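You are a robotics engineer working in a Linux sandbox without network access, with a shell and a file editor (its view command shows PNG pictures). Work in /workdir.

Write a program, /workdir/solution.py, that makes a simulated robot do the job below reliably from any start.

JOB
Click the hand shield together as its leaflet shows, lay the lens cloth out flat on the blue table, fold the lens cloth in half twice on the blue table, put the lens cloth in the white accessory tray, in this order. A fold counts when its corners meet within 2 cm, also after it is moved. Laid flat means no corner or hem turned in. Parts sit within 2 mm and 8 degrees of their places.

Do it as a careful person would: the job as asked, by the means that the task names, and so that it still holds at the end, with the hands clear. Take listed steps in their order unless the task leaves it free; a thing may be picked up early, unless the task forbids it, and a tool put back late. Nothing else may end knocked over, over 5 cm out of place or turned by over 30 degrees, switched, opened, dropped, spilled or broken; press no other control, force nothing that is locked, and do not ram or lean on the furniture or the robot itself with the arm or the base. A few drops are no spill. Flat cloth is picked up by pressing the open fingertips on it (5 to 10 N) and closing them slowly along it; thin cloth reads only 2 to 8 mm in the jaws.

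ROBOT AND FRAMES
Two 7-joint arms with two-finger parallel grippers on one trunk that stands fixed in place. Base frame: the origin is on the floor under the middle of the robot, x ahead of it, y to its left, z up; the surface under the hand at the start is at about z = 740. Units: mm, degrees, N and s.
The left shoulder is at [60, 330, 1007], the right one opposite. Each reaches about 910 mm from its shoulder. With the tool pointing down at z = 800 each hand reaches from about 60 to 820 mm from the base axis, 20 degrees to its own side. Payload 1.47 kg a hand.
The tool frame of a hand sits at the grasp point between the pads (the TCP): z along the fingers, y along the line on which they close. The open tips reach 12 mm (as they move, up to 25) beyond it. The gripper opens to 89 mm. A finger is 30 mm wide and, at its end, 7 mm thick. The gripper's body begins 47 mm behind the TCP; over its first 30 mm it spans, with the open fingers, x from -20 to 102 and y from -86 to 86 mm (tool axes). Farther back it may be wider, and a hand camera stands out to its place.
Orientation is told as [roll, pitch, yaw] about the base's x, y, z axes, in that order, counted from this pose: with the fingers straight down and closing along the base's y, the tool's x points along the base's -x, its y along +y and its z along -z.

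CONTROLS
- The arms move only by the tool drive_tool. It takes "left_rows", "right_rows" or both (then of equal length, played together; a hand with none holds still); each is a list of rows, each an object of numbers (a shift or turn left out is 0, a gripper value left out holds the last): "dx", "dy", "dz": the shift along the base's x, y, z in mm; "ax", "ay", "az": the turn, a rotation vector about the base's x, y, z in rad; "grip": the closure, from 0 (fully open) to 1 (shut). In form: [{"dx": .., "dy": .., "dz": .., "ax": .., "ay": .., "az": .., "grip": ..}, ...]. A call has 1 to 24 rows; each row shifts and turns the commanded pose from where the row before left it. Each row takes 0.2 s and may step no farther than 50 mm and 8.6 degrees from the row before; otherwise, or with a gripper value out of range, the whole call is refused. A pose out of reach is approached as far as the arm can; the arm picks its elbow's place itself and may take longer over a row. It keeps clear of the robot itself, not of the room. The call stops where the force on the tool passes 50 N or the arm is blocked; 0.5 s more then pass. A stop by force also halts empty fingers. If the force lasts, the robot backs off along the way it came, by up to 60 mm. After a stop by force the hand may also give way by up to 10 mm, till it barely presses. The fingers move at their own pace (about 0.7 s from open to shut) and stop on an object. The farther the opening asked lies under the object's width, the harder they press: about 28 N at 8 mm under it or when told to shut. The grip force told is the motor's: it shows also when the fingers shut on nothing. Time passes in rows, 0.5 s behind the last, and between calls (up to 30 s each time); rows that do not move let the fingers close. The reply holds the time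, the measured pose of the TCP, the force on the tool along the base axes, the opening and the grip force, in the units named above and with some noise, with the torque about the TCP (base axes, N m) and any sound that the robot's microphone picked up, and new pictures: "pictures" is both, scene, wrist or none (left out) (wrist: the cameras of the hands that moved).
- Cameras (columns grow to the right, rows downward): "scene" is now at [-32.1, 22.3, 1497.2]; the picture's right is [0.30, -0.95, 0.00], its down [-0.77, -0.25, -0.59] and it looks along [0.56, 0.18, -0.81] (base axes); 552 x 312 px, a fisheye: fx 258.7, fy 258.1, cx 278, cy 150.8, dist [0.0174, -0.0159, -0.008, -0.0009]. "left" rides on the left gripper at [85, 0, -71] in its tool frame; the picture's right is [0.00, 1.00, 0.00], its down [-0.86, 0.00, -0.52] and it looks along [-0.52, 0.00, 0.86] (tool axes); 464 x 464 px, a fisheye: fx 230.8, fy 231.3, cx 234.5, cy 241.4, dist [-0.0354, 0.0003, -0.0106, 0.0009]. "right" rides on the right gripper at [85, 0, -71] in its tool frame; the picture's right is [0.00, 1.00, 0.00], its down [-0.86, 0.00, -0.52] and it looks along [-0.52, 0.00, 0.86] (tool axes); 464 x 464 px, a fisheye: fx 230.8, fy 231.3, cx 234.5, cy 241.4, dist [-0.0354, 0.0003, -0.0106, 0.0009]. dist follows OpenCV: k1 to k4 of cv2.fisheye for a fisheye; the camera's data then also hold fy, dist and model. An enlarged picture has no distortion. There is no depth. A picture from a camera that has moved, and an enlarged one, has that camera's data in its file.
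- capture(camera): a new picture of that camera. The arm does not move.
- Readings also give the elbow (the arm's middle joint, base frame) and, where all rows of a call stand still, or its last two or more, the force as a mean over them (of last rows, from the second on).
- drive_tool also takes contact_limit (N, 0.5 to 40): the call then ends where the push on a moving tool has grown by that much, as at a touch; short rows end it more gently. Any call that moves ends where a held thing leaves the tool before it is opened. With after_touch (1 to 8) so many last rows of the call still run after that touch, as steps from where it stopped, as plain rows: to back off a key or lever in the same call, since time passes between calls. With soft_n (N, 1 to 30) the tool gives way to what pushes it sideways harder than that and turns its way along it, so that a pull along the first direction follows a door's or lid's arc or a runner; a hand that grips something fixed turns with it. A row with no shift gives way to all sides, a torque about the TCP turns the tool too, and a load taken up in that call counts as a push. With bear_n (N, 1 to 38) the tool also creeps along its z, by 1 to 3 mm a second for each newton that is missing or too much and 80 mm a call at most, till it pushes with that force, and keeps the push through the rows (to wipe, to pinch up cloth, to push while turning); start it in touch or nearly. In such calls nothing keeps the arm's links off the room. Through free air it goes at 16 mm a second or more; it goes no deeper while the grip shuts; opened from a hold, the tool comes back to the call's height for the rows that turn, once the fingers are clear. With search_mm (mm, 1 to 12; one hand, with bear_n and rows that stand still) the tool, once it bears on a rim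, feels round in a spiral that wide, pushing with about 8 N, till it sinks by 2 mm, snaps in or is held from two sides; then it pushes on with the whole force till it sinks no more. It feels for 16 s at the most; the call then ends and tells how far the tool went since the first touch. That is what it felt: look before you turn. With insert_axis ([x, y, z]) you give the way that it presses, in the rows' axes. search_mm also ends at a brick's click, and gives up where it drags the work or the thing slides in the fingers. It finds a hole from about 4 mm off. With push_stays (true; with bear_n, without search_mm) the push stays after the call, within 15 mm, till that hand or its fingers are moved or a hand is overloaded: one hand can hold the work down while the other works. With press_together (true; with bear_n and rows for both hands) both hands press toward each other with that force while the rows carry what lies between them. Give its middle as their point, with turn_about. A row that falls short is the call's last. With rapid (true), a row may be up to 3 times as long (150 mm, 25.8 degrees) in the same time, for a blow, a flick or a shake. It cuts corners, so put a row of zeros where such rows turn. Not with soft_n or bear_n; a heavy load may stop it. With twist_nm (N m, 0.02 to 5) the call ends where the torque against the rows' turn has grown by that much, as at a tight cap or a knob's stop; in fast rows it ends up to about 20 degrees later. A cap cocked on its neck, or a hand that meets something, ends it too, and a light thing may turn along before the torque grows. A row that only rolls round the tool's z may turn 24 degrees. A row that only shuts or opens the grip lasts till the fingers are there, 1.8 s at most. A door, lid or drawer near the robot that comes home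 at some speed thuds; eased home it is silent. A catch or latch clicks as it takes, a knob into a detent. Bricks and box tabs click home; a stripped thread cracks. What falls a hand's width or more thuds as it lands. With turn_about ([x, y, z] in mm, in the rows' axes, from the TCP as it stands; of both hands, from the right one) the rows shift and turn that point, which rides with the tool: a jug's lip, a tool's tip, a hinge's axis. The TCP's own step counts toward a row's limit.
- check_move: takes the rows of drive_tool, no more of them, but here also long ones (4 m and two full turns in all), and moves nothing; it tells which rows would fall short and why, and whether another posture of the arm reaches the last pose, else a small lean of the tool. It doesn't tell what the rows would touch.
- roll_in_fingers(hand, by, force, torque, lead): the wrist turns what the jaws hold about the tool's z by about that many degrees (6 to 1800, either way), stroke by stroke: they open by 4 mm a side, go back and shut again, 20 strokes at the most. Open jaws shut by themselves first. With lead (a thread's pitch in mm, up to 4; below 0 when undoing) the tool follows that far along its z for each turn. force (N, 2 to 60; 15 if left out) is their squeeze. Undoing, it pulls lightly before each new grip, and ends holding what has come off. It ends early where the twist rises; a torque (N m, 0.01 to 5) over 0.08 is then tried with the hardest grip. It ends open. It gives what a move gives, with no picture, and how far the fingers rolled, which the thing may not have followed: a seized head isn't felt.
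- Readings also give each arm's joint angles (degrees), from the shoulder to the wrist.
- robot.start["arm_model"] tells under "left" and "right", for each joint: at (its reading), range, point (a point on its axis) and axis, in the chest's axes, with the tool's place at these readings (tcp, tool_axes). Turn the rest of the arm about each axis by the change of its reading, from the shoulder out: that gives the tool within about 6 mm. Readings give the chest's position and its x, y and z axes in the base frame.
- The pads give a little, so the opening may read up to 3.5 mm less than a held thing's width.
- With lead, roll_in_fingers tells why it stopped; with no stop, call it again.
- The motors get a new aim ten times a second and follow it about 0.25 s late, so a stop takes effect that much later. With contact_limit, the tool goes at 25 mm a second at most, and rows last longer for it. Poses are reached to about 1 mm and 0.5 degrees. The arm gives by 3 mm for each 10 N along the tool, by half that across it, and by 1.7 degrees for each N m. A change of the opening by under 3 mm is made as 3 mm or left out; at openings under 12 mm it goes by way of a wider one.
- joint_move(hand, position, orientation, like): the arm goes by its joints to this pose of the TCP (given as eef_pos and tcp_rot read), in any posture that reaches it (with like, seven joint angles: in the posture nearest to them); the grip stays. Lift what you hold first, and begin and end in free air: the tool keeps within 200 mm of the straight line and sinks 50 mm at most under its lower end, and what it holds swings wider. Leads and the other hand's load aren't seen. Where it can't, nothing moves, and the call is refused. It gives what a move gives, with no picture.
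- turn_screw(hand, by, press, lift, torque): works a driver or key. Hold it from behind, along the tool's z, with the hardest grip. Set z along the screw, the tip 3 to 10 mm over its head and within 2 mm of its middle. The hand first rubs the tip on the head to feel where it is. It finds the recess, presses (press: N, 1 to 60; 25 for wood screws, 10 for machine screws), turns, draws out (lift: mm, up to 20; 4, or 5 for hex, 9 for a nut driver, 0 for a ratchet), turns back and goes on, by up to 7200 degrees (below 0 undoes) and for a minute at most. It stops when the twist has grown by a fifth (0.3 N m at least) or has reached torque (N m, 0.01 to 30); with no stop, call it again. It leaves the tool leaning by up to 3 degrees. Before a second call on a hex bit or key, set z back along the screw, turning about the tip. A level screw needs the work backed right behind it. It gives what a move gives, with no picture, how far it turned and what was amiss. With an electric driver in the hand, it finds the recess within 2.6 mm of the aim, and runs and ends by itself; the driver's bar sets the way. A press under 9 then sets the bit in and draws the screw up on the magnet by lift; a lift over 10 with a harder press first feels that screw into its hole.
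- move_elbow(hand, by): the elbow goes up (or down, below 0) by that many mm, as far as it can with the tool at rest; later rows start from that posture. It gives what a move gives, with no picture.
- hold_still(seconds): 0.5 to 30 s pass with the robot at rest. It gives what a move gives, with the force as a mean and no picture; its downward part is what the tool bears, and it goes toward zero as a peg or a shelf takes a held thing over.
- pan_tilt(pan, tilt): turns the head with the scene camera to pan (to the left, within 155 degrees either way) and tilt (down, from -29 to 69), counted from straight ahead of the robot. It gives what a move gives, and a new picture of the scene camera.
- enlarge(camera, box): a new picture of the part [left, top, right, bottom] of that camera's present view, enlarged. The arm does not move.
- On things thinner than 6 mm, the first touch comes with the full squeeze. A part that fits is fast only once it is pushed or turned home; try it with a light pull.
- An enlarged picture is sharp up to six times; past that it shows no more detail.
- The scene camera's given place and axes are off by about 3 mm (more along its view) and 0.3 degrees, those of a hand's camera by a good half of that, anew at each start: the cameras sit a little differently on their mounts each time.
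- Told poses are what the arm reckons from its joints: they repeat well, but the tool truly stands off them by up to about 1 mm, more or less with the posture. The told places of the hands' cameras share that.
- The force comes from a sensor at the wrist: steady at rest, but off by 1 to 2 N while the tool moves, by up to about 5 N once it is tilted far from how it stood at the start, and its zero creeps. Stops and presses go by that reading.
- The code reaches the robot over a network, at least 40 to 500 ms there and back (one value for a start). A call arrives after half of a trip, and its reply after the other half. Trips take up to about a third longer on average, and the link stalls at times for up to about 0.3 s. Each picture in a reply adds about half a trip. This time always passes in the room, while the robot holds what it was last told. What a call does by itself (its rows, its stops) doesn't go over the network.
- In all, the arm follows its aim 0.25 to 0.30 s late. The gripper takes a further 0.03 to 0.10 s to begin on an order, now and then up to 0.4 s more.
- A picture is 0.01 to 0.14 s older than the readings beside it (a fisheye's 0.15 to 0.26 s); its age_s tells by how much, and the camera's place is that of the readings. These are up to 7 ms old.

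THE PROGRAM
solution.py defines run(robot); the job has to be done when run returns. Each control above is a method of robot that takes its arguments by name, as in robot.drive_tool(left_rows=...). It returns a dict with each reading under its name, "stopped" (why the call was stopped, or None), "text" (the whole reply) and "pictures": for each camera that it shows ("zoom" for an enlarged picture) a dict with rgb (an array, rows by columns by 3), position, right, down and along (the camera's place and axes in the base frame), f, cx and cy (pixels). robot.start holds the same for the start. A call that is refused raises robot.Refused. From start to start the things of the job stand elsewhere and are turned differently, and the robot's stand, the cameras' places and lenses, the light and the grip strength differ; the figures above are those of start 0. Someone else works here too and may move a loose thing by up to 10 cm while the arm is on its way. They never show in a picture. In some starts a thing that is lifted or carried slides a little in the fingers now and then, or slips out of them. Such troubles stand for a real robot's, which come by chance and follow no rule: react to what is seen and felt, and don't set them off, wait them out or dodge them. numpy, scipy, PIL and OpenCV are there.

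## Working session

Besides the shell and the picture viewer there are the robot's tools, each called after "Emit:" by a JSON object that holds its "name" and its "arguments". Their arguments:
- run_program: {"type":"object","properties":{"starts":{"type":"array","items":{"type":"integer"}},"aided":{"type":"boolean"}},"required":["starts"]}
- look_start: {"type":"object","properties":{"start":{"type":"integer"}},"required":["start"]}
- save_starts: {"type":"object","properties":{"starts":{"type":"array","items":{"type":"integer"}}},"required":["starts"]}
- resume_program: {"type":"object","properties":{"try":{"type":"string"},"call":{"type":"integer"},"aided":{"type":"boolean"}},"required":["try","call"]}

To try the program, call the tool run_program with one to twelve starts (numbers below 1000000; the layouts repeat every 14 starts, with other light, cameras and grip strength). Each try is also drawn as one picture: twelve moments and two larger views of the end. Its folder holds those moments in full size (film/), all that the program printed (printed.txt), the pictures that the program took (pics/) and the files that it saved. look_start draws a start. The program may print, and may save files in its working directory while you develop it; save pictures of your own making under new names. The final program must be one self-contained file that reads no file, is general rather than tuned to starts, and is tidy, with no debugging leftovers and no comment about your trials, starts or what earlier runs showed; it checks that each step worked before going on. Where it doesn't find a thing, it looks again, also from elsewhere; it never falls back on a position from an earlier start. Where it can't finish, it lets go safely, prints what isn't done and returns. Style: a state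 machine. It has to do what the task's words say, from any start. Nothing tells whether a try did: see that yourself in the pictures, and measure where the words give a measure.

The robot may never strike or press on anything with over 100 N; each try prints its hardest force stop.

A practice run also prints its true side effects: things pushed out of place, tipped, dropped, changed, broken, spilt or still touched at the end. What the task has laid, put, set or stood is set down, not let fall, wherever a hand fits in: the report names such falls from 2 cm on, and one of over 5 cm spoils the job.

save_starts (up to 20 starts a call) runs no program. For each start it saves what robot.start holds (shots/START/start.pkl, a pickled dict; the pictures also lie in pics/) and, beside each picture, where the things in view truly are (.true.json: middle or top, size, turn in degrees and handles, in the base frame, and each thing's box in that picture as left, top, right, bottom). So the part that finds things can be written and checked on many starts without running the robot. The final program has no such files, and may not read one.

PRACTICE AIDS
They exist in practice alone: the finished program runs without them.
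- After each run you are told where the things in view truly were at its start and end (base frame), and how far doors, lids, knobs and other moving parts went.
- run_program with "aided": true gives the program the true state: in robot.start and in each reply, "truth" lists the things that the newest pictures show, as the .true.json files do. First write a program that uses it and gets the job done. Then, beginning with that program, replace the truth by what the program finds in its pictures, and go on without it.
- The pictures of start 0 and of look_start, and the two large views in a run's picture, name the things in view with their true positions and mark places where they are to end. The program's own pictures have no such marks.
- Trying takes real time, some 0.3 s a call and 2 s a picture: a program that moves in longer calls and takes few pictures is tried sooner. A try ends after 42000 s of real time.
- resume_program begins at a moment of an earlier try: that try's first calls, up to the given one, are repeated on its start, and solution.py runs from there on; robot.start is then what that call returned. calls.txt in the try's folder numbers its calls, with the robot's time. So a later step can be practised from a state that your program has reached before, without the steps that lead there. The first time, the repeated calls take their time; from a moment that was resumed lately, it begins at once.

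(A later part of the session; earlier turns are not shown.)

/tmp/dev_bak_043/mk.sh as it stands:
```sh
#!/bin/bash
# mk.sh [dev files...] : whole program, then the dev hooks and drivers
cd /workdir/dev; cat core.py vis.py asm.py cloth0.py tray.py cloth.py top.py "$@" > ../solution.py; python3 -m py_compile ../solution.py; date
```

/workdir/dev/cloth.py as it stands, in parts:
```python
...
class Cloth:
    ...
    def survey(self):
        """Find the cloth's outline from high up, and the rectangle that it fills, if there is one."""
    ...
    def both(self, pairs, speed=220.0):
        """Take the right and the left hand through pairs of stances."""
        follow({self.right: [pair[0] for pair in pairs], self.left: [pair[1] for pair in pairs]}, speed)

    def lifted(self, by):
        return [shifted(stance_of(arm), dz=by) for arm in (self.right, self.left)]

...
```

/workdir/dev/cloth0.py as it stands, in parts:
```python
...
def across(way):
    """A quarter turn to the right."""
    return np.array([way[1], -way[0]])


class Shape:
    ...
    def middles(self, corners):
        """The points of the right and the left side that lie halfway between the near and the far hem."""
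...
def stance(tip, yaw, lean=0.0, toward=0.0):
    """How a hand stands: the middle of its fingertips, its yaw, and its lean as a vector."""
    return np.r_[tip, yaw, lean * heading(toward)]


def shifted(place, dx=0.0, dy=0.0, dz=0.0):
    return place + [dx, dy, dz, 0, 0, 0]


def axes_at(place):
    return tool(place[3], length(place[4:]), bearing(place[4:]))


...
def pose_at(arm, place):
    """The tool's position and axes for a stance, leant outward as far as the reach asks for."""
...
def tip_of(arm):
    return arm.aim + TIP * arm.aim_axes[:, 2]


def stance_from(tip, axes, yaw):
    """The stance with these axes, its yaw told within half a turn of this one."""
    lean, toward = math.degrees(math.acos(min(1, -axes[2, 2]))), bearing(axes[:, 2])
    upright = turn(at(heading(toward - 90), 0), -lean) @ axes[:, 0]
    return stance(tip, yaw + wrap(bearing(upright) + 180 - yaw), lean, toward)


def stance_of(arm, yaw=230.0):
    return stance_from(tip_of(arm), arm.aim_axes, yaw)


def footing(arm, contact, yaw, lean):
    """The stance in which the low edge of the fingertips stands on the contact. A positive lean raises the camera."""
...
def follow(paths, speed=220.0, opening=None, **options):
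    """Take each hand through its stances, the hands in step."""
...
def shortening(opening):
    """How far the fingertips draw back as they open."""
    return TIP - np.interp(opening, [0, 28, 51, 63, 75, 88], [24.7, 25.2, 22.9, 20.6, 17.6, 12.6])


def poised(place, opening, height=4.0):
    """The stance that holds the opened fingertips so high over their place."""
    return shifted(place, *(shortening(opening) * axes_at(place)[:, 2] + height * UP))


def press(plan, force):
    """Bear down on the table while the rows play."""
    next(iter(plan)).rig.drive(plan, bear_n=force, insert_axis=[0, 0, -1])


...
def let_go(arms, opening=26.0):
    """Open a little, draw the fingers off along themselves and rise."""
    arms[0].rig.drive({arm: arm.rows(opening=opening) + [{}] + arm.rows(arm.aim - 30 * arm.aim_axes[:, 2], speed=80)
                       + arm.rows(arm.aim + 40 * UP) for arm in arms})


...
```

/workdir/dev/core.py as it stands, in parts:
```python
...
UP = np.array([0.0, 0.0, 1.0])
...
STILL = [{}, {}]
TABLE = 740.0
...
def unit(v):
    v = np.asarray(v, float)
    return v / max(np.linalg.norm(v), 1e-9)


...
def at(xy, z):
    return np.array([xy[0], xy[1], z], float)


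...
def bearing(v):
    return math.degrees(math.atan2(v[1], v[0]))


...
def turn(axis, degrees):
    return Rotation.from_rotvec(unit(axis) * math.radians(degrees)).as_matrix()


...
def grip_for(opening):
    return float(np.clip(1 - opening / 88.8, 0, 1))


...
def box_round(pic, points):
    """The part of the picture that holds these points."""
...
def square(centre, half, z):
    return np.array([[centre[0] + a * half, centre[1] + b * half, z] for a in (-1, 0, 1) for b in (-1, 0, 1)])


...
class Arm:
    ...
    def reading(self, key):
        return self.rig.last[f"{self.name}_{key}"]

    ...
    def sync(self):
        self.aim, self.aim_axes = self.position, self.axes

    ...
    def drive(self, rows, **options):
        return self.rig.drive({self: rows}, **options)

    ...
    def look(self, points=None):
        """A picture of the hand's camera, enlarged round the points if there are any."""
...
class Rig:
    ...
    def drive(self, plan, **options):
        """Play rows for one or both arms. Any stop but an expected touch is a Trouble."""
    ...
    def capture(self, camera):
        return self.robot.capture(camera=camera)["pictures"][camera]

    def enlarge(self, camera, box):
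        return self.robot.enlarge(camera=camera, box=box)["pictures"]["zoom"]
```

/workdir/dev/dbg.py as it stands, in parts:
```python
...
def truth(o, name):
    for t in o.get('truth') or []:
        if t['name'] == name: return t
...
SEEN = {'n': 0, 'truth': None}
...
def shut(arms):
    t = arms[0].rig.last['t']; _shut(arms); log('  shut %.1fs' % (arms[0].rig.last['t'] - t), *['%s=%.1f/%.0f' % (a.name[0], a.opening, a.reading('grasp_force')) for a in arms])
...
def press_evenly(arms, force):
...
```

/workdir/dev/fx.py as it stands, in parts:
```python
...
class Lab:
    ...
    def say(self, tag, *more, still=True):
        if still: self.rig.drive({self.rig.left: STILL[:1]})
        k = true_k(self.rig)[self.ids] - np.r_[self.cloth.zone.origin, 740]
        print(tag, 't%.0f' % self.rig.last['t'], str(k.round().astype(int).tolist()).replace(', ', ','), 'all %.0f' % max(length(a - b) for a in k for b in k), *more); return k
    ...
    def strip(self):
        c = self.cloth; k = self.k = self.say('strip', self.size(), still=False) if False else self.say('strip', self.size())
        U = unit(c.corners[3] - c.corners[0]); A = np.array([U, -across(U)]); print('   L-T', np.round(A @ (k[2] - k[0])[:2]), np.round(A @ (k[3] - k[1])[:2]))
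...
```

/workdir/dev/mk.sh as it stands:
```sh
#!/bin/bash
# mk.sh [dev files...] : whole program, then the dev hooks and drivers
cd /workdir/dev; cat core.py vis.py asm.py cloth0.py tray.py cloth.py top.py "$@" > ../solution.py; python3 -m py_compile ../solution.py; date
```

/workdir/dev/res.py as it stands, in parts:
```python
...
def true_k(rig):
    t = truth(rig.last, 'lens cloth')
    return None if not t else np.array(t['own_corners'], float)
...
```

```bash
cd /workdir/dev; cat top.py; cat e30.py; cat pv.py
```

```text
# ---------------------------------------------------------------- the job

SHIELD_STATES = "PREPARE SURVEY_BOARD FIND_PART STAND_GRIP_UP PICK_PART LINE_UP SEAT_PART CHECK_PART CLEAR_HANDS".split()
CLOTH_STATES = "JUDGE_CLOTH SPREAD_CLOTH LAY_BACK TURN_CLOTH SLIDE_CLOTH FOLD_ONCE FOLD_AGAIN STOW_CLOTH FREE_CLOTH".split()
State = Enum("State", SHIELD_STATES + ["MAKE_ROOM"] + CLOTH_STATES + ["RETURN_TRAY", "WITHDRAW", "DONE"])
CLOTH_STEPS = ("lay the lens cloth out flat", "fold it in half", "fold it in half again", "put it in the tray")
PATIENCE = 4000.0


class Job:
    """The state machine. Each state is the method of its name, which gives the next state or raises a Trouble."""

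    def __init__(self, robot):
        self.rig = Rig(robot)
        self.shield = self.tray = self.cloth = None
        self.troubles = Counter()
        self.tries = self.rounds = self.slides = self.cloth_steps = 0
        self.passes, self.loose_corners = [], None

    def run(self):
        state = State.PREPARE
        while state is not State.DONE:
            try:
                state = getattr(self, state.name.lower())()
            except (Trouble, self.rig.robot.Refused) as trouble:
                print(f"{state.name}: {trouble}")
                self.troubles[state] += 1
                state = self.recover(state)
        undone = self.undone()
        print("Not done: " + "; ".join(undone) if undone else "The job is done.")

    def recover(self, state):
        """The state that follows a trouble."""
        if state.name in SHIELD_STATES:
            if self.troubles.total() > 30:
                return State.WITHDRAW
            if state is State.PREPARE:
                return state
            again = state in (State.LINE_UP, State.SEAT_PART) and self.shield.holding and not self.rig.snapped
            return State.LINE_UP if again and self.tries < 3 else State.CLEAR_HANDS
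        if state.name in CLOTH_STATES:
            lost = max(self.troubles[State.JUDGE_CLOTH], self.troubles[State.FREE_CLOTH]) > 5
            return State.RETURN_TRAY if lost else State.FREE_CLOTH
        if self.troubles[state] < 3:
            return state
        return {State.MAKE_ROOM: State.RETURN_TRAY, State.RETURN_TRAY: State.WITHDRAW, State.WITHDRAW: State.DONE}[state]

    def undone(self):
        steps = [f"put in the {part.model.name}" for part in (self.shield.todo if self.shield else PARTS)]
        steps += CLOTH_STEPS[self.cloth_steps:]
        if self.tray and self.tray.home and not self.tray.stands_at(self.tray.home):
            steps.append("put the tray back")
        return steps

    # ---- the hand shield

    def prepare(self):
        for arm in self.rig.arms:
            calibrate(arm)
        self.shield = Shield(self.rig)
        self.shield.helper.park()
        return State.SURVEY_BOARD

    def survey_board(self):
        if self.troubles.total() >= 22:
            return State.WITHDRAW
        self.shield.survey()
        self.shield.check()
        return self.next_part()

    def next_part(self):
        return State.FIND_PART if self.shield.todo else State.MAKE_ROOM

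    def find_part(self):
        self.shield.find()
        return State.STAND_GRIP_UP if self.shield.part.model is GRIP and self.shield.found.tilt > 45 else State.PICK_PART

    def stand_grip_up(self):
        self.shield.stand_up()
        return State.SURVEY_BOARD

    def pick_part(self):
        self.tries = 0
        return State.SEAT_PART if self.shield.pick() else State.LINE_UP

    def line_up(self):
        tries, self.tries = self.tries, 3
        if not self.shield.size_up():
            raise Trouble("the part has slid in the fingers")
        self.shield.line_up()
        self.tries = tries + 1
        self.shield.enter()
        return State.SEAT_PART

    def seat_part(self):
        self.shield.seat()
        return State.CHECK_PART

    def check_part(self):
        if not self.shield.check():
            raise Trouble("the part does not sit in its place")
        return self.next_part()

    def clear_hands(self):
        shield = self.shield
        for arm in (shield.arm, shield.helper):
            if arm.loaded and not self.rig.snapped and not (arm is shield.arm and shield.helper.loaded):
                shield.put_back(arm)
            elif arm.position[2] < 1000:
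                shield.let_go(arm)
            if arm is shield.helper or shield.helper.loaded:
                arm.park()
        return State.SURVEY_BOARD

    # ---- the lens cloth

    def make_room(self):
        rig = self.rig
        rig.right.park()
        if self.cloth is None:
            zone = Zone(rig.left, self.shield.outline)
            self.tray = Tray(rig, zone)
            self.cloth = Cloth(rig, zone, self.tray)
        self.tray.slide_to(self.tray.aside)
        return State.JUDGE_CLOTH

    def judge_cloth(self):
        """Look at the cloth and choose what brings it nearer to lying flat."""
        cloth, self.cloth_steps = self.cloth, 0
        if self.rig.last["t"] > PATIENCE:
            return State.RETURN_TRAY
        cloth.survey()
        cloth.slack = min(len(self.passes), 4)
        self.troubles[State.JUDGE_CLOTH] = self.troubles[State.FREE_CLOTH] = 0
        if cloth.spread_out and not cloth.placed and self.slides < 4:
            return State.SLIDE_CLOTH
        self.slides = 0
        if cloth.flat:
            self.cloth_steps = 1
            return State.FOLD_ONCE
        if not cloth.spread_out or len(self.passes) >= 6:
            return State.SPREAD_CLOTH
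        laid = [State.LAY_BACK] * (1 if cloth.side_turned_in else 2)
        return State.TURN_CLOTH if self.passes[-len(laid):] == laid else State.LAY_BACK

    def spread_cloth(self):
        toward, self.loose_corners = self.loose_corners, None
        self.rounds, self.passes = self.rounds + 1, []
        self.cloth.trail(self.rounds % 2 == 0, toward)
        self.cloth.take_tail()
        self.cloth.take_next_corner()
        self.cloth.spread()
        return State.JUDGE_CLOTH

    def lay_back(self):
        self.passes.append(State.LAY_BACK)
        self.cloth.lay_back(dab=self.passes[-2:] == 2 * [State.LAY_BACK])
        return State.JUDGE_CLOTH

    def turn_cloth(self):
        self.passes.append(State.TURN_CLOTH)
        self.cloth.turn_round()
        return State.JUDGE_CLOTH

    def slide_cloth(self):
        self.slides += 1
        self.cloth.slide()
        return State.JUDGE_CLOTH

    def fold_once(self):
        self.passes = []
        self.cloth.fold_once()
        self.loose_corners = 135
        self.cloth.survey()
        if not self.cloth.halved:
            raise Trouble("the halves do not lie on each other")
        self.cloth_steps = 2
        return State.FOLD_AGAIN

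    def fold_again(self):
        self.cloth.fold_again()
        self.tray.slide_to(self.tray.aside)
        self.cloth.survey()
        if not self.cloth.quartered():
            raise Trouble("the quarters do not lie on each other")
        self.cloth_steps = 3
        return State.STOW_CLOTH

    def stow_cloth(self):
        self.cloth.stow()
        self.loose_corners = -45
        if not self.cloth.stowed:
            raise Trouble("the cloth does not lie folded in the tray")
        self.cloth_steps = 4
        return State.RETURN_TRAY

    def free_cloth(self):
        self.cloth.set_down()
        return State.JUDGE_CLOTH

    def return_tray(self):
        if self.tray and self.tray.home:
            self.tray.slide_to(self.tray.home)
        return State.WITHDRAW

    def withdraw(self):
        for arm in self.rig.arms:
            if arm.position[2] < TABLE + 120:
                arm.drive(arm.rows(opening=min(arm.opening + 12, 88)) + arm.rows(arm.aim + 90 * UP))
            arm.park()
        return State.DONE


def run(robot):
    Job(robot).run()
def scene(lab, point, half=90, h=60):
    rig = lab.rig; pic = SEEN.get('scene') or rig.capture('scene'); SEEN['scene'] = pic
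    rig.enlarge('scene', box_round(pic, np.r_[square(point, half, TABLE), square(point, half, TABLE + h)]))
def face(lab, wide=88, chord=50, bias=16, inside=20, height=24, w=50, lean=45, low=12, pull=10, shots=True, du=0, stop=None):
    cloth, rig = lab.cloth, lab.rig; R, L = rig.right, rig.left
    a, b = cloth.shape.middles(cloth.corners); line, way = unit(b - a), bearing(b - a); U = across(line); k0 = lab.k; a, b = a + du * U, b + (du - bias) * U
    pr, pl = footing(R, a + max(14, cloth.zone(0, 60)[1] - a[1]) * line, way + 180, 47), footing(L, b - 14 * line, way + 180, -12)
    def shot(tag, look=False):
        if look and shots: L.drive(STILL[:1]); p = tip_of(L)[:2] if look == 'tip' else b; L.look(np.r_[square(p, 45, TABLE), square(p, 30, TABLE + 45)])
        k = true_k(rig)
        if k is None: print(tag, 'unseen'); return
        k = k[lab.ids] - np.r_[cloth.zone.origin, 740]; m = (k - k0)[:, :2] @ U; n = (k - k0)[:, :2] @ line
        print(tag, 'w %.1f/%.0f %.1f/%.0f' % (R.opening, R.reading('grasp_force'), L.opening, L.reading('grasp_force')), 'T in %.0f %.0f  L in %.0f %.0f' % (m[0], -m[1], m[2], -m[3]), 'v', n.round().astype(int), 'F', L.force, 'top', truth(rig.last, 'lens cloth')['top_z'] - 740, 't%.1f' % rig.last['t'])
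    follow({R: [shifted(pr, dz=110)], L: [shifted(pl, dz=110)]}, opening=40); L.drive(L.rows(opening=wide))
    follow({R: [poised(pr, 40, 28), poised(pr, 40)], L: [poised(pl, wide, 28), poised(pl, wide)]}); press_evenly([R, L], 8); shot('down')
    def steps(arm, wide, narrow):
        ws = np.linspace(wide, narrow, 5); return [arm.rows(arm.aim + back * arm.aim_axes[:, 2], opening=x)[0] for x, back in zip(ws[1:], np.diff(shortening(ws)))] + [{}]
    press({R: steps(R, 40, 13), L: steps(L, wide, chord + 7)}, 8)
    rig.drive({R: [{'grip': 1.0}, {}], L: [{'grip': grip_for(chord)}, {}]}); shot('arch', True)
    grasp = stance(at(b - inside * line, TABLE + height), way + 90, lean, way + 180); z = axes_at(grasp)[:, 2]
    with suppress(Slip): rig.drive({R: R.rows(R.aim + 8 * UP), L: L.rows(L.aim + 55 * UP, speed=140)})
    R.sync(); L.sync()
    follow({L: [shifted(grasp, *(-65 * z))]}, opening=w); shot('before', True)
    follow({L: [shifted(grasp, *(-12 * z))]}, 120); follow({L: [grasp]}, 25, contact_limit=5.0); shot('in', True)
    shut([L]); shot('shut', True)
    if stop == 'shut': return
    held = [stance_of(R), stance_of(L)]; spin = turn(UP, 90 - way)
    def pair(u, v, h, hl=None):
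        return [stance_from(at(cloth.zone(u, v) + (spin @ (p[:3] - held[0][:3]))[:2], TABLE + zz), spin @ axes_at(p), p[3])
                for p, zz in zip(held, (h + 10, h + 20 if hl is None else hl))]
    cloth.both([cloth.lifted(125), pair(60, 55, 155), pair(-48, 55, 150)], 140); shot('hung')
    cloth.both([pair(-48, 55, 85), pair(15, 55, 62)], 110)
    cloth.both([pair(130, 55, 24, 36), pair(178, 55, 8, low)], 110); lab.say('laid', R.opening, L.opening)
    if shots: L.look(np.r_[square(tip_of(L)[:2], 45, TABLE), square(tip_of(L)[:2], 30, TABLE + 45)]); scene(lab, cloth.zone(130, 110))
    up = L.aim_axes[:, 1] * np.sign(L.aim_axes[2, 1])
    L.drive(L.rows(L.aim + 8 * up, opening=18) + [{}] + (L.rows(L.aim + [pull, 0, 0], speed=50) if pull else []) + L.rows(L.aim + [0, 45, 8], speed=80) + L.rows(L.aim + 50 * UP)); lab.say('left off', still=False)
    let_go([R]); lab.say('packet', 'top', truth(rig.last, 'lens cloth')['top_z'] - 740, still=False)
    if shots: L.look(np.r_[square(cloth.zone(130, 120), 90, TABLE)])
def run(robot):
    lab = Lab(robot, '044_start148', [1, 0, 2, 3]); lab.cloth.survey(); lab.strip(); face(lab)
# plan views of saved looks: pv.py cols half step  run:start:picnum[@u,v] ...
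import sys, glob, pickle, re; sys.path[:0] = ['/workdir', '/workdir/dev']
import solution as S; S.log = lambda *a: None
from solution import *
from PIL import Image
np.set_printoptions(suppress=True, precision=1, linewidth=200)
def zone_in(d):
    for l in open(d + '/log.txt'):
        if l.startswith('zone'): return np.array([float(x) for x in re.findall(r'[-\d.]+', l)])
    k = int(d.split('start')[-1]) % 14
    return np.array((320, 322.5) if k in (0, 2, 3, 6, 9, 10) else (370, 122.5) if k in (7, 11) else (370, 172.5))
def load(spec):
    r, s, n = spec.split(':'); d = f'/workdir/runs/{int(r):03d}_start{s}'
    f = glob.glob(f'{d}/p_{int(n):03d}_*.pkl')[0]; return (*pickle.load(open(f, 'rb')), zone_in(d), f)
def corners_of(T):
    t = next((t for t in T or [] if t['name'] == 'lens cloth'), None)
    return None if t is None else np.array(t['own_corners'])
def view(spec, half, step, mark=True):
    spec, _, c = spec.partition('@'); pic, pos, axes, op, T, o, f = load(spec)
    if c == 'raw': im = cv2.resize(pic['rgb'], (int(2 * half / step) + 1,) * 2); P = None
    else:
        c = o + [float(x) for x in c.split(',')] if c else on_plane(pic, np.array(pic['rgb'].shape[1::-1]) / 2, TABLE)[:2] if pic.get('model') != 'fisheye' else o + [160, 170]
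        P = Plan(pic, c, half, TABLE + 2, step); im = P.rgb.copy()
    K = corners_of(T)
    if mark and K is not None and P:
        for i, k in enumerate(K):
            q = P.cell(on_plane(pic, project(pic, k), TABLE + 2)).astype(int); cv2.circle(im, tuple(map(int, q)), 2, [(255, 0, 0), (0, 160, 0), (0, 0, 255), (200, 0, 200)][i], -1)
    if P: im = np.ascontiguousarray(im[::-1, ::-1])
    cv2.putText(im, spec, (3, 14), 0, 0.45, (0, 0, 0), 1); return im
def tile(ims, cols):
    h, w = max(i.shape[0] for i in ims), max(i.shape[1] for i in ims); out = np.zeros((-(-len(ims) // cols) * h, cols * w, 3), np.uint8)
    for n, im in enumerate(ims): out[n // cols * h:n // cols * h + im.shape[0], n % cols * w:n % cols * w + im.shape[1]] = im
    Image.fromarray(out).save('/workdir/pics/m.png')
if __name__ == '__main__':
    tile([view(s, float(sys.argv[2]), float(sys.argv[3])) for s in sys.argv[4:]], int(sys.argv[1]))
```

```bash
cd /workdir/dev; sed -n 1,140p cloth.py; tail -8 cloth0.py
```

```text
# ---------------------------------------------------------------- the lens cloth


class Cloth:
    """Spreading the lens cloth, folding it and drawing it into the tray."""

    def __init__(self, rig, zone, tray):
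        self.rig, self.zone, self.tray, self.left, self.right = rig, zone, tray, rig.left, rig.right
        self.outward = azimuth(self.right, zone(60, 60))
        self.shape, self.corners, self.slack = None, None, 0

    # ---- looking

    def clear_right(self):
        """Take the right hand out of the picture and out of the left arm's way."""
        now, zone = stance_of(self.right), self.zone
        if now[1] > zone(0, -200)[1] or now[2] < TABLE + 200:
            follow({self.right: [shifted(now, dy=-25, dz=max(0, TABLE + 115 - now[2])), stance(zone(10, -150, 150), now[3], 15, 90)]})
            self.right.travel(*pose_at(self.right, stance(zone(10, -230, 250), 225)))

    def survey(self):
        """Find the cloth's outline from high up, and the rectangle that it fills, if there is one."""
        for u, v in ((170, 195), (130, 420), (120, 60)):
            plan = Plan(look_over(self.left, self.zone(u, v), 350), self.zone(u, v), 235, TABLE + 2)
            with suppress(Trouble):
                self.shape = Shape(plan, (plan.y > self.zone(0, -25)[1]) & (plan.x > self.zone(-25, 0)[0]))
                if self.shape.area > 5000:
                    break
        else:
            raise Trouble("the cloth is not in sight")
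        self.corners = None
        with suppress(Trouble):
            corners = self.shape.rectangle()
            if abs(self.shape.area / np.prod(measures(corners)[:2]) - 1) < 0.13:
                self.corners = corners

    def see(self, arm, point, half):
        """The cloth round a point, as this hand's camera shows it from nearby."""
        arm.drive(STILL[:1])
        close = half < 80
        plan = Plan(arm.look(square(point, half, TABLE) if close else None), point, half + 10, TABLE + 2, 0.5 if close else 1.0)
        free = (plan.y > self.zone(0, 3)[1]) & (plan.x > self.zone(-12, 0)[0]) & (self.tray.distance(np.dstack([plan.x, plan.y])) > 0)
        return Shape(plan, free if close else plan.y > self.zone(0, 3)[1], 20 if close else 6)

    def open_corner(self, in_tray):
        """Look closely at the corner of the folded cloth where its own four corners meet."""
        floor, (near, far) = TABLE + 3 * in_tray, self.corners[[1, 3]]
        outward, axes = (unit(far - near), tool(180)) if in_tray else (unit(near - far), tool(270))
        tip = self.shape.extreme(outward)
        self.left.travel(at(tip + 70 * outward, floor + 150) - axes @ CAMERA_IN_TOOL, axes, 0)
        centre = tip - 20 * outward
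        plan = Plan(self.left.look(square(centre, 34, floor)), centre, 34, floor + 3, 0.3)
        return OpenCorner(Shape(plan, glare=0.5 if in_tray else 20), outward)

    def fills(self, depths, widths, slack):
        """Whether the cloth fills a rectangle with sides in these ranges."""
        if self.corners is None:
            return False
        depth, width, _ = measures(self.corners)
        return depths[0] <= depth <= depths[1] and widths[0] <= width <= widths[1] and np.less(self.shape.misfit(self.corners), slack).all()

    @property
    def overhangs(self):
        return self.shape.outline[:, 0].min() < self.zone(-3, 0)[0]

    @property
    def spread_out(self):
        return self.shape.area > 0.5 * SIDE ** 2 and self.fills((170, 320), (215, 320), 50)

    @property
    def flat(self):
        slack = self.slack
        return self.fills((293 - slack, 305), (288 - slack, 303), (9 + slack, 7 + slack / 2, 7 + slack / 2)) and not self.overhangs

    @property
    def halved(self):
        return self.fills((289, 304), (140, 154), (14, 10, 10))

    def quartered(self, in_tray=False):
        """Whether the cloth fills a square of half its side, and its four corners are seen to meet."""
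        sides = (132, 155) if in_tray else (141, 157)
        return self.fills(sides, sides, (14, 8, 12)) and self.open_corner(in_tray).scatter < 14

    @property
    def side_turned_in(self):
        return not self.fills((225, 320), (280, 308), (30, 20, 20))

    @property
    def placed(self):
        """Whether the spread cloth lies where both hands can work on it."""
        corners = self.corners
        grasp = (corners[0] + corners[3]) / 2 + [0, 14] if self.flat else corners[0] + 16
        return (not self.overhangs and reaches(self.right, grasp) and abs(measures(corners)[2]) < 18
                and (corners > self.zone(0, 12)).all() and (corners < self.zone(350, 385)).all())

    @property
    def stowed(self):
        pic = self.tray.find()
        self.shape = Shape(Plan(pic, self.tray.pose.origin, 200, TABLE + 8), glare=2)
        self.corners = self.shape.rectangle()
        return self.tray.distance(self.shape.outline).max() < 0 and self.quartered(in_tray=True)

    # ---- holding

    @property
    def span(self):
        return length(tip_of(self.left) - tip_of(self.right))

    def check_hold(self, arms):
        if not all(map(has_cloth, arms)):
            raise Slip("the cloth has slipped from the fingers")

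    def both(self, pairs, speed=220.0):
        """Take the right and the left hand through pairs of stances."""
        follow({self.right: [pair[0] for pair in pairs], self.left: [pair[1] for pair in pairs]}, speed)

    def lifted(self, by):
        return [shifted(stance_of(arm), dz=by) for arm in (self.right, self.left)]

    def foothold(self, arm, shape, target, opening, yaw, lean):
        """The stance for a pinch near a target, with the fingers clear of the front edge, the board and the tray."""
        places = np.dstack([shape.plan.x, shape.plan.y])
        soles = np.array([places + side * (opening / 2 + 8) * heading(yaw + 90) for side in (-1, 0, 1)])
        soles = np.concatenate([soles, soles + 30 * np.sign(lean) * heading(yaw - 180)])
        rim = self.tray.distance(soles)
        room = (soles[:3, ..., 0].min(0) > self.zone(4, 0)[0]) & (soles[..., 1].min(0) > self.zone(0, 11)[1])
        room &= (rim.min(0) > 10) | (rim.max(0) < -14)
        return footing(arm, shape.foothold(target, opening, yaw, lean, room), yaw, lean)

    def take_corners(self, goals):
        """Pinch corners after a closer look. Goals tell for each hand the corner, the way into the cloth, its yaw and its lean."""
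        for opening in (41, 48, 56):
            follow({arm: [shifted(footing(arm, tip + 25 * inward, yaw, lean), dz=95)] for arm, (tip, inward, yaw, lean) in goals.items()},
                   opening=opening)
            places = {}
            for arm, (tip, inward, yaw, lean) in goals.items():
                shape = self.see(arm, tip + 15 * inward, 60)
                tip = shape.extreme(-inward, tip, 40)
                places[arm], goals[arm] = self.foothold(arm, shape, tip, opening, yaw, lean), (tip, shape.inward(tip), yaw, lean)
                if length(places[arm][:2] - tip_of(self.left if arm is self.right else self.right)[:2]) < 100:
        axes = tool(180, lean, 0)
        position = at(point, TABLE + height) - axes @ CAMERA_IN_TOOL + [0.7 * height * math.tan(math.radians(8 - lean)), 0, 0]
        if wrist_distance(arm, position + TIP * axes[:, 2], axes[:, 2]) <= WRIST_REACH:
            break
    arm.travel(position, axes)
    return arm.look()
```

```bash
cd /workdir; grep -v '^t[0-9]' runs/060_start148/log.txt | tail -30; python3 dev/pv.py 3 125 0.5 060:148:2@raw 060:148:3@raw 060:148:4@raw 060:148:5@raw 060:148:6@raw 060:148:7@raw; cat dev/res.py dev/fx.py
```

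```text
zone [371.84445589 171.9091014 ]
  pic 001_survey cloth [[297,196,18],[6,178,1],[1,175,1],[294,206,1]] top 18 open 0.51 pairs 292 294 | 5 19 all 297
  shape t251 area 0.49 rect [[16,32],[0,179],[298,210],[314,63]] size [300. 148.   6.] misfit [10.  3.  3.]
  even r -24/8N -12/9N -2/9N l -13/8N -14/8N -13/8N
  pic 002_shot cloth [[282,197,17],[28,182,1],[23,179,1],[278,206,1]] top 31 open 0.45 pairs 254 256 | 5 18 all 260
  pic 003_shot cloth [[277,199,17],[25,180,1],[22,178,1],[272,208,1]] top 34 open 0.44 pairs 253 251 | 3 19 all 256
  pic 004_shot cloth [[277,199,17],[25,180,1],[22,178,1],[272,208,1]] top 34 open 0.44 pairs 253 251 | 3 19 all 256
  shut 1.6s l=1.5/28
  pic 005_shot cloth [[277,199,17],[27,181,2],[22,178,1],[272,208,1]] top 32 open 0.44 pairs 251 251 | 5 19 all 256
  pic 006_face cloth [[46,172,1],[53,168,3],[-3,87,1],[9,-16,12]] top 34 open 0.32 pairs 8 104 | 98 191 all 191
  pic 007_face cloth [[49,179,1],[53,174,3],[-7,90,1],[8,-17,1]] top 35 open 0.36 pairs 6 108 | 103 200 all 200
# helpers for resumed runs
import json, re
def true_k(rig):
    t = truth(rig.last, 'lens cloth')
    return None if not t else np.array(t['own_corners'], float)
def resumed(robot, folder):
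    global LOG_PARTS
    LOG_PARTS = False
    job = Job(robot); rig = job.rig; text = open('/workdir/runs/%s/log.txt' % folder).read()
    nums = lambda s: [float(x) for x in re.findall(r'-?[\d.]+', s)]
    for arm in rig.arms:
        v = nums(re.search('calib %s (.*)' % arm.name, text)[1]); arm.eye, arm.gains = CAMERA_IN_TOOL + v[:3], np.array(v[3:])
        arm.lens = rig.capture(arm.name)
    zone = Zone.__new__(Zone); zone.origin = SEEN['o'] = np.array(nums(re.search('zone (.*)', text)[1])); log('zone', zone.origin)
    job.tray = Tray(rig, zone); job.tray.pose = job.tray.aside; job.cloth = Cloth(rig, zone, job.tray)
    return job
# fold experiments on resumed runs
class Lab:
    def __init__(self, robot, folder, ids=None):
        self.job = resumed(robot, folder); self.rig, self.cloth = self.job.rig, self.job.cloth; self.ids = ids
        if ids is None:
            self.rig.drive({self.rig.left: STILL[:1]}); k = true_k(self.rig); c = k[:, :2].mean(0)
            self.ids = [int(np.argmax((k[:, :2] - c) @ heading(a))) for a in (-135, 135, -45, 45)]
    def say(self, tag, *more, still=True):
        if still: self.rig.drive({self.rig.left: STILL[:1]})
        k = true_k(self.rig)[self.ids] - np.r_[self.cloth.zone.origin, 740]
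        print(tag, 't%.0f' % self.rig.last['t'], str(k.round().astype(int).tolist()).replace(', ', ','), 'all %.0f' % max(length(a - b) for a in k for b in k), *more); return k
    def size(self):
        c = self.cloth; return '' if c.corners is None else '%s %s' % (np.round(measures(c.corners)), np.round(c.shape.misfit(c.corners)))
    def fold1(self):
        c = self.cloth; c.survey(); c.fold_once(); c.survey(); self.strip()
    def strip(self):
        c = self.cloth; k = self.k = self.say('strip', self.size(), still=False) if False else self.say('strip', self.size())
        U = unit(c.corners[3] - c.corners[0]); A = np.array([U, -across(U)]); print('   L-T', np.round(A @ (k[2] - k[0])[:2]), np.round(A @ (k[3] - k[1])[:2]))
    def fold2(self, oL=40, lean=-12, inset=5, force=8, du=0, oR=40, even=True, again=(), lay=True, always=False, push=0, push_force=5):
        cloth, rig = self.cloth, self.rig; R, L = rig.right, rig.left
        a, b = cloth.shape.middles(cloth.corners)
        line, way = unit(b - a), bearing(b - a); a, b = a + du * across(line), b + du * across(line)
        pr, over = footing(R, a + max(14, cloth.zone(0, 60)[1] - a[1]) * line, way + 180, 47), footing(L, b, way + 180, 3)
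        follow({R: 2 * [shifted(pr, dz=110)], L: [shifted(over, dz=130), shifted(over, dz=30)]}, opening=40)
        L.drive(STILL[:1])
        hem = hem_near(L.look(square(b, 30, TABLE)), b, line)
        if push:
            settle({L: footing(L, hem - 18 * line, way + 180, -12)}, 40); press({L: 3 * [{}]}, push_force)
            press({L: L.rows(L.aim - at(push * line, 0), speed=30) + [{}]}, push_force)
            follow({L: [shifted(stance_of(L), dz=15), shifted(over, dz=30)]}); self.strip()
            hem = hem_near(L.look(square(b, 30, TABLE)), hem, line)
        pl = footing(L, hem - inset * line, way + 180, lean)
        if (oR, oL) != (40, 40): rig.drive({R: R.rows(opening=oR), L: L.rows(opening=oL)})
        follow({R: [poised(pr, oR, 28), poised(pr, oR)], L: [poised(pl, oL, 28), poised(pl, oL)]})
        press_evenly([R, L], force) if even else press({R: 3 * [{}], L: 3 * [{}]}, force)
        with suppress(Slip):
            if oL > 50: press({R: STILL, L: [{'grip': grip_for(36)}, {}]}, force); L.move(L.aim + (4.5 if oL > 60 else 2.2) * UP)
            shut([R, L]); rig.drive({arm: arm.rows(arm.aim + 12 * UP, count=2) for arm in (R, L)})
        R.sync(); L.sync(); k = self.say('pinched', R.opening, L.opening); U = across(line); m = (k - self.k)[:, :2] @ U
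        print('   T in %.0f %.0f  L in %.0f %.0f' % (m[0], -m[1], m[2], -m[3]))
        for n, o in enumerate(again):
            if L.opening > 2.75 and not (always and n == 0): break
            with suppress(Slip):
                follow({R: [shifted(stance_of(R), dz=-8 if n == 0 else 0)], L: [poised(pl, o, 5)]})
                L.drive(L.rows(opening=o)); press_evenly([L], force); shut([L]); L.move(L.aim + 12 * UP)
            L.sync(); m = (self.say('again', R.opening, L.opening) - self.k)[:, :2] @ U
            print('   T in %.0f %.0f  L in %.0f %.0f' % (m[0], -m[1], m[2], -m[3]))
        grip = cloth.hang(way, 55)
        cloth.both([cloth.crease(grip, 130, 55, 26), cloth.crease(grip, 178, 55, 11)], 110); self.say('laid')
        if not lay: return
        let_go(rig.arms); cloth.clear_right(); cloth.survey(); self.say('packet', self.size())
    def corner(self, in_tray=False):
        c = self.cloth.open_corner(in_tray); self.say('corner', 'scatter %.1f curl %.1f' % (c.scatter, c.curl), 'top', np.round(c.top - self.cloth.zone.origin), 'lower', [np.round(p - self.cloth.zone.origin).tolist() for p in c.lower]); return c
def tall(lab, oL=80, last=9, rise=3.5, inset=8, du=0, lean=-12, oR=40, shots=True, finish=True, final=0):
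    cloth, rig = lab.cloth, lab.rig; R, L = rig.right, rig.left
    a, b = cloth.shape.middles(cloth.corners); line, way = unit(b - a), bearing(b - a); U = across(line); k0 = lab.k; a, b = a + du * U, b + du * U
    pr, over = footing(R, a + max(14, cloth.zone(0, 60)[1] - a[1]) * line, way + 180, 47), footing(L, b, way + 180, 3)
    follow({R: 2 * [shifted(pr, dz=110)], L: [shifted(over, dz=130), shifted(over, dz=30)]}, opening=40); L.drive(STILL[:1])
    hem = hem_near(L.look(square(b, 30, TABLE)), b, line); pl = footing(L, hem - inset * line, way + 180, lean)
    def shot(tag):
        if shots: L.look(np.r_[square(hem, 36, TABLE), square(hem, 20, TABLE + 35)])
        k = true_k(rig)[lab.ids] - np.r_[cloth.zone.origin, 740]; m = (k - k0)[:, :2] @ U
        print(tag, 'w %.1f/%.0f %.1f/%.0f' % (R.opening, R.reading('grasp_force'), L.opening, L.reading('grasp_force')), 'T in %.0f %.0f  L in %.0f %.0f' % (m[0], -m[1], m[2], -m[3]), 'F', L.force, 'z %.1f t%.1f' % (L.position[2] - TABLE, rig.last['t']))
    rig.drive({R: R.rows(opening=oR), L: L.rows(opening=oL)})
    follow({R: [poised(pr, oR, 28), poised(pr, oR)], L: [poised(pl, oL, 28), poised(pl, oL)]}); press_evenly([R, L], 8); shot('down')
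    level = L.aim[2] + (poised(pl, 36)[2] - poised(pl, oL)[2])
    with suppress(Slip):
        press({R: STILL, L: [{'grip': grip_for(36)}, {}]}, 8); shot(36); L.move(at(L.aim, max(L.aim[2], level - 2)))
        rig.drive({R: [{'grip': 1.0}, {}], L: [{'grip': grip_for(last)}, {}]}); shot(last)
        L.move(L.aim + rise * UP); L.drive([{'grip': grip_for(final)}, {}]); shot('shut')
        rig.drive({arm: arm.rows(arm.aim + 25 * UP, count=2) + STILL[:1] for arm in (R, L)}); shot('up')
    R.sync(); L.sync(); grip = cloth.hang(way, 55)
    cloth.both([cloth.crease(grip, 130, 55, 26), cloth.crease(grip, 178, 55, 11)], 110); lab.say('laid', R.opening, L.opening)
    if finish: let_go(rig.arms); lab.say('packet')
```

View /workdir/pics/m.png

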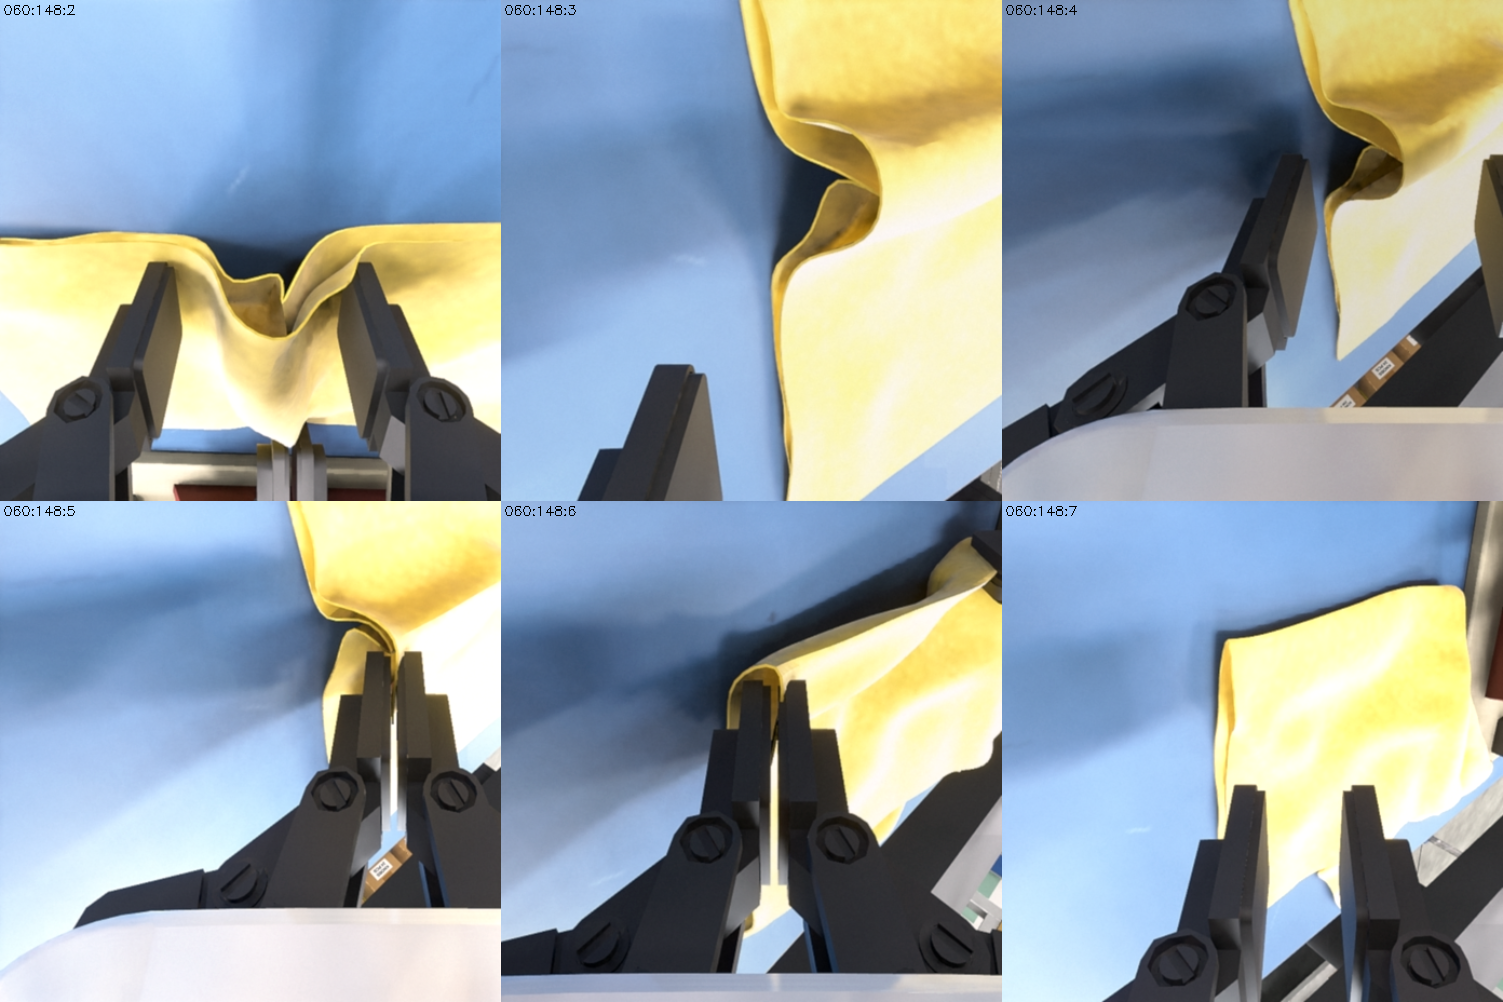

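```bash
cd /workdir; cat runs/060_start148/printed.txt | head -30; ls runs/060_start148/pics
```

```text
strip t252 [[6,178,1],[297,196,18],[1,175,1],[294,206,1]] all 297 [300. 148.   6.] [10.  3.  3.]
   L-T [-5. -2.] [-2. 10.]
down w 40.3/0 89.2/4 T in 1 -0  L in 1 -0 v [0 0 0 0] F [-2.2 -1.   8.2] top 18.0 t262.4
arch w 3.3/12 51.1/3 T in 22 15  L in 22 16 v [2 2 2 2] F [-0.8 -0.6 11.4] top 31.0 t270.9
before w 3.0/11 50.3/0 T in 19 20  L in 21 22 v [0 5 1 4] F [-2.6  0.6 -0.8] top 34.0 t276.1
in w 3.0/10 50.3/0 T in 19 20  L in 21 22 v [0 5 1 4] F [-3.   0.2 -0.6] top 34.0 t279.4
shut w 3.0/10 1.5/28 T in 21 20  L in 21 22 v [1 5 1 4] F [-2.9  0.1 -0.6] top 32.0 t281.8
hung w 1.9/8 1.5/28 T in -55 316  L in -65 324 v [  -1    4  -97 -130] F [-1.9  0.  -0.1] top 178.0 t285.9
laid t292 [[53,168,3],[46,172,1],[-3,87,1],[9,-16,12]] all 192 1.9 1.5
left off t295 [[54,170,3],[50,176,1],[-3,87,1],[9,-16,12]] all 197
packet t297 [[53,174,3],[49,179,1],[-7,90,1],[8,-17,1]] all 200 top 35.0
178_left.json
178_left.png
179_right.json
179_right.png
181_left.json
181_left.png
194_zoom.json
194_zoom.png
198_zoom.json
198_zoom.png
202_zoom.json
202_zoom.png
205_zoom.json
205_zoom.png
211_zoom.json
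211_zoom.png
212_scene.json
212_scene.png
213_zoom.json
213_zoom.png
216_zoom.json
216_zoom.png
```

```bash
cd /workdir/dev; cat t30.py; cat > e30.py <<'EOF'
def scene(lab, point, half=90, h=60):
    rig = lab.rig; pic = SEEN.get('scene') or rig.capture('scene'); SEEN['scene'] = pic
    rig.enlarge('scene', box_round(pic, np.r_[square(point, half, TABLE), square(point, half, TABLE + h)]))
def face(lab, wide=88, chord=60, bias=16, depth=13, w=46, lean=52, low=14, pull=10, shots=True, du=0, stop=None, rlift=8):
    cloth, rig = lab.cloth, lab.rig; R, L = rig.right, rig.left
    a, b = cloth.shape.middles(cloth.corners); line, way = unit(b - a), bearing(b - a); U = across(line); k0 = lab.k; a, b = a + du * U, b + (du - bias) * U
    pr, pl = footing(R, a + max(14, cloth.zone(0, 60)[1] - a[1]) * line, way + 180, 47), footing(L, b - 14 * line, way + 180, -12)
    def shot(tag, look=False):
        if look and shots: L.drive(STILL[:1]); p = tip_of(L)[:2] if look == 'tip' else b; L.look(np.r_[square(p, 45, TABLE), square(p, 30, TABLE + 45)])
        k = true_k(rig)
        if k is None: print(tag, 'unseen'); return
        k = k[lab.ids] - np.r_[cloth.zone.origin, 740]; m = (k - k0)[:, :2] @ U; n = (k - k0)[:, :2] @ line
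        print(tag, 'w %.1f/%.0f %.1f/%.0f' % (R.opening, R.reading('grasp_force'), L.opening, L.reading('grasp_force')), 'T in %.0f %.0f  L in %.0f %.0f' % (m[0], -m[1], m[2], -m[3]), 'v', n.round().astype(int), 'F', L.force, 'top', truth(rig.last, 'lens cloth')['top_z'] - 740, 't%.1f' % rig.last['t'])
    follow({R: [shifted(pr, dz=110)], L: [shifted(pl, dz=110)]}, opening=40); L.drive(L.rows(opening=wide))
    follow({R: [poised(pr, 40, 28), poised(pr, 40)], L: [poised(pl, wide, 28), poised(pl, wide)]}); press_evenly([R, L], 8); shot('down')
    def steps(arm, wide, narrow):
        ws = np.linspace(wide, narrow, 5); return [arm.rows(arm.aim + back * arm.aim_axes[:, 2], opening=x)[0] for x, back in zip(ws[1:], np.diff(shortening(ws)))] + [{}]
    press({R: steps(R, 40, 13), L: steps(L, wide, chord + 5)}, 8)
    rig.drive({R: [{'grip': 1.0}, {}], L: [{'grip': grip_for(chord)}, {}]}); shot('arch', True)
    s, c = math.sin(math.radians(lean)), math.cos(math.radians(lean))
    def under(depth, opening, height=1.5):
        return stance(at(b - (depth + shortening(opening) * s + opening / 2 * c) * line, TABLE + height + (opening / 2 + 7) * s - shortening(opening) * c), way + 90, lean, way + 180)
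    with suppress(Slip): rig.drive({R: R.rows(R.aim + rlift * UP), L: L.rows(L.aim + 55 * UP, speed=140)})
    R.sync(); L.sync()
    follow({L: [under(-25, w, 30)]}, opening=w); shot('before', True)
    follow({L: [under(-12, w)]}, 120); shot('at', True); follow({L: [under(depth, w)]}, 40); shot('in', True)
    for x in np.linspace(w, 8, 5)[1:]:
        pass
    rows = []
    for x, h in zip(np.linspace(w, 9, 5)[1:], np.linspace(1.5, 13, 5)[1:]): rows += L.rows(*pose_at(L, under(depth, x, h)), x, count=1)
    L.drive(rows + [{}]); shot('near', True)
    shut([L]); shot('shut', True)
    if stop == 'shut': return
    held = [stance_of(R), stance_of(L)]; spin = turn(UP, 90 - way)
    def pair(u, v, h, hl=None):
        return [stance_from(at(cloth.zone(u, v) + (spin @ (p[:3] - held[0][:3]))[:2], TABLE + zz), spin @ axes_at(p), p[3])
                for p, zz in zip(held, (h + 10, h + 10 if hl is None else hl))]
    cloth.both([cloth.lifted(125), pair(60, 55, 155), pair(-48, 55, 150)], 140); shot('hung')
    cloth.both([pair(-48, 55, 85), pair(15, 55, 62)], 110)
    cloth.both([pair(130, 55, 24, 36), pair(178, 55, 8, low)], 110); lab.say('laid', R.opening, L.opening, L.force)
    if shots: L.look(np.r_[square(tip_of(L)[:2], 45, TABLE), square(tip_of(L)[:2], 30, TABLE + 45)])
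    up = L.aim_axes[:, 1] * np.sign(L.aim_axes[2, 1])
    L.drive(L.rows(L.aim + 8 * up, opening=18) + [{}] + (L.rows(L.aim + [pull, 0, 0], speed=50) if pull else []) + L.rows(L.aim + [0, 45, 8], speed=80) + L.rows(L.aim + 50 * UP)); lab.say('left off', still=False)
    let_go([R]); lab.say('packet', 'top', truth(rig.last, 'lens cloth')['top_z'] - 740, still=False)
    if shots: L.look(np.r_[square(cloth.zone(130, 120), 90, TABLE)])
def run(robot):
    lab = Lab(robot, '044_start148', [1, 0, 2, 3]); lab.cloth.survey(); lab.strip(); face(lab)
EOF
sed -i '/for x in np.linspace(w, 8, 5)/,+1d' e30.py; ./mk.sh dbg.py res.py fx.py e30.py; cd /tmp; python3 /workdir/dev/t30.py 0,1,7 2>&1 | tail -40
```

```text
import sys; sys.argv = [sys.argv[0], sys.argv[1], 'none']
src = open('/workdir/dev/t21.py').read().replace("S.gather = S._gather; S.Cloth.quartered = S._quartered", "")
src = src[:src.index("    step('round'")] + '''
    only = []
    class Lb: pass
    lab = Lb(); lab.cloth, lab.rig, lab.k, lab.say = C, rig, None, (lambda *a, **k: None)
    S.true_k = lambda rig: None; S.truth = lambda *a: {'top_z': 0}
    step('face', sq(160, 100, 300, 148, 7), lambda: S.face(lab, shots=False))
'''
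exec(src)
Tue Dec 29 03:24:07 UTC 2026
  t48 l [-64 144 160] lean 52 margin 28 J[ -4  37  84 -55] r [-48  55 160] lean 46 margin 58 J[   5   83   18 -102] gap (81, 6, 6, '[  6  37 180]')
hung unseen
  t50 l [ -1 144  72] lean 52 margin 26 J[  1  46  69 -63] r [15 55 72] lean 46 margin 53 J[   0   94   24 -119] gap (81, 6, 6, '[-1 37 95]')
  t53 l [162 144  14] lean 52 margin 39 J[  2  51  67 -56] r [178  55  18] lean 46 margin 55 J[  -4   78   36 -110] gap (81, 6, 6, '[111  37  57]')
  t55 l [172 184  78] lean 52 margin 67 J[  0  47  76 -51] gap (75, 6, 6, '[178  37  35]')
  t57 r [178  33  78] lean 46 margin 60 J[  -3   73   38 -106] gap (126, 6, 5, '[178  37  35]')
==== layout 7
  t6 r [ -40 -603  255] lean 0 margin 40 J[ -5  -2  75 -26] gap (165, 5, 5, '[  60 -296  321]')
  t11 l [199 360 226] lean 5 margin 27 J[ -3   2  60 -18] gap (448, 1, 1, '[ -40 -602  280]')
  t13 l [228 299 103] lean 0 margin 72 J[  1   0  52 -29] gap (495, 1, 1, '[ -40 -602  280]')
  t14 l [228 299  45] lean 0 margin 71 J[  0   0  44 -29] gap (515, 0, 1, '[ -40 -602  280]')
  t16 l [228 299  13] lean 0 margin 70 J[  0   0  40 -29] gap (519, 0, 1, '[ -40 -602  280]')
  t17 l [228 299  13] lean 0 margin 70 J[  0   0  40 -29] gap (522, 0, 1, '[ -40 -602  280]')
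  t19 l [130 405  13] lean 0 margin 55 J[ -4   2  34 -26] gap (518, 0, 1, '[ -40 -602  280]')
  t20 l [130 405  98] lean 0 margin 55 J[ -3   0  47 -24] gap (500, 0, 1, '[ -40 -602  280]')
  t22 l [ 64 472 226] lean 5 margin 56 J[ -4   3  60 -38] gap (453, 1, 1, '[ -40 -602  280]')
-- face
  t28 l [138 144 113] lean 11 margin 49 J[ 2 16 45 88] r [164  69 120] lean 46 margin 40 J[  11   56   40 -101] gap (49, 4, 5, '[166  51 137]')
  t29 l [138 144 113] lean 11 margin 50 J[ 2 16 45 88] gap (49, 4, 5, '[166  51 137]')
  t31 l [139 141  -5] lean 11 margin 46 J[ 2 23 27 80] r [164  70  14] lean 46 margin 60 J[   9   66   36 -114] gap (48, 4, 5, '[166  52  31]')
down unseen
  t35 l [139 143   3] lean 11 margin 47 J[ 0 24 28 80] r [164  69  10] lean 46 margin 58 J[   2   71   39 -116] gap (48, 4, 5, '[166  51  27]')
arch unseen
  t36 l [139 143  58] lean 11 margin 47 J[-1 20 37 84] r [164  69  18] lean 46 margin 59 J[   1   71   40 -115] gap (47, 4, 5, '[166  51  35]')
  t39 l [134 181  53] lean 51 margin 47 J[  1  57  64 -55] gap (59, 4, 5, '[166  51  35]')
before unseen
  t41 l [135 168  24] lean 51 margin 54 J[  2  60  61 -57] gap (94, 6, 6, '[166  51  35]')
at unseen
  t42 l [139 143  24] lean 51 margin 53 J[  2  62  59 -57] gap (69, 6, 6, '[166  51  35]')
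in unseen
  t44 l [137 156  22] lean 51 margin 54 J[  0  62  60 -58] gap (72, 6, 6, '[166  51  35]')
near unseen
  t45 l [137 156  22] lean 51 margin 54 J[  0  62  60 -58] gap (81, 6, 6, '[166  51  35]')
shut unseen
  t48 l [-64 144 160] lean 51 margin 22 J[ -4  42  80 -49] r [-48  55 160] lean 46 margin 50 J[   6   85   21 -107] gap (81, 6, 6, '[  6  37 180]')
hung unseen
  t50 l [ -1 144  72] lean 51 margin 20 J[  1  53  66 -61] r [15 55 72] lean 46 margin 48 J[   0   96   27 -125] gap (81, 6, 6, '[-1 37 95]')
  t53 l [162 144  14] lean 51 margin 34 J[  2  56  63 -56] r [178  55  18] lean 46 margin 50 J[  -3   80   37 -116] gap (81, 6, 6, '[111  37  57]')
  t55 l [172 184  78] lean 51 margin 63 J[ -1  51  72 -50] gap (75, 6, 6, '[178  37  35]')
  t57 r [178  33  78] lean 46 margin 58 J[  -3   74   39 -111] gap (126, 6, 5, '[178  37  35]')
```

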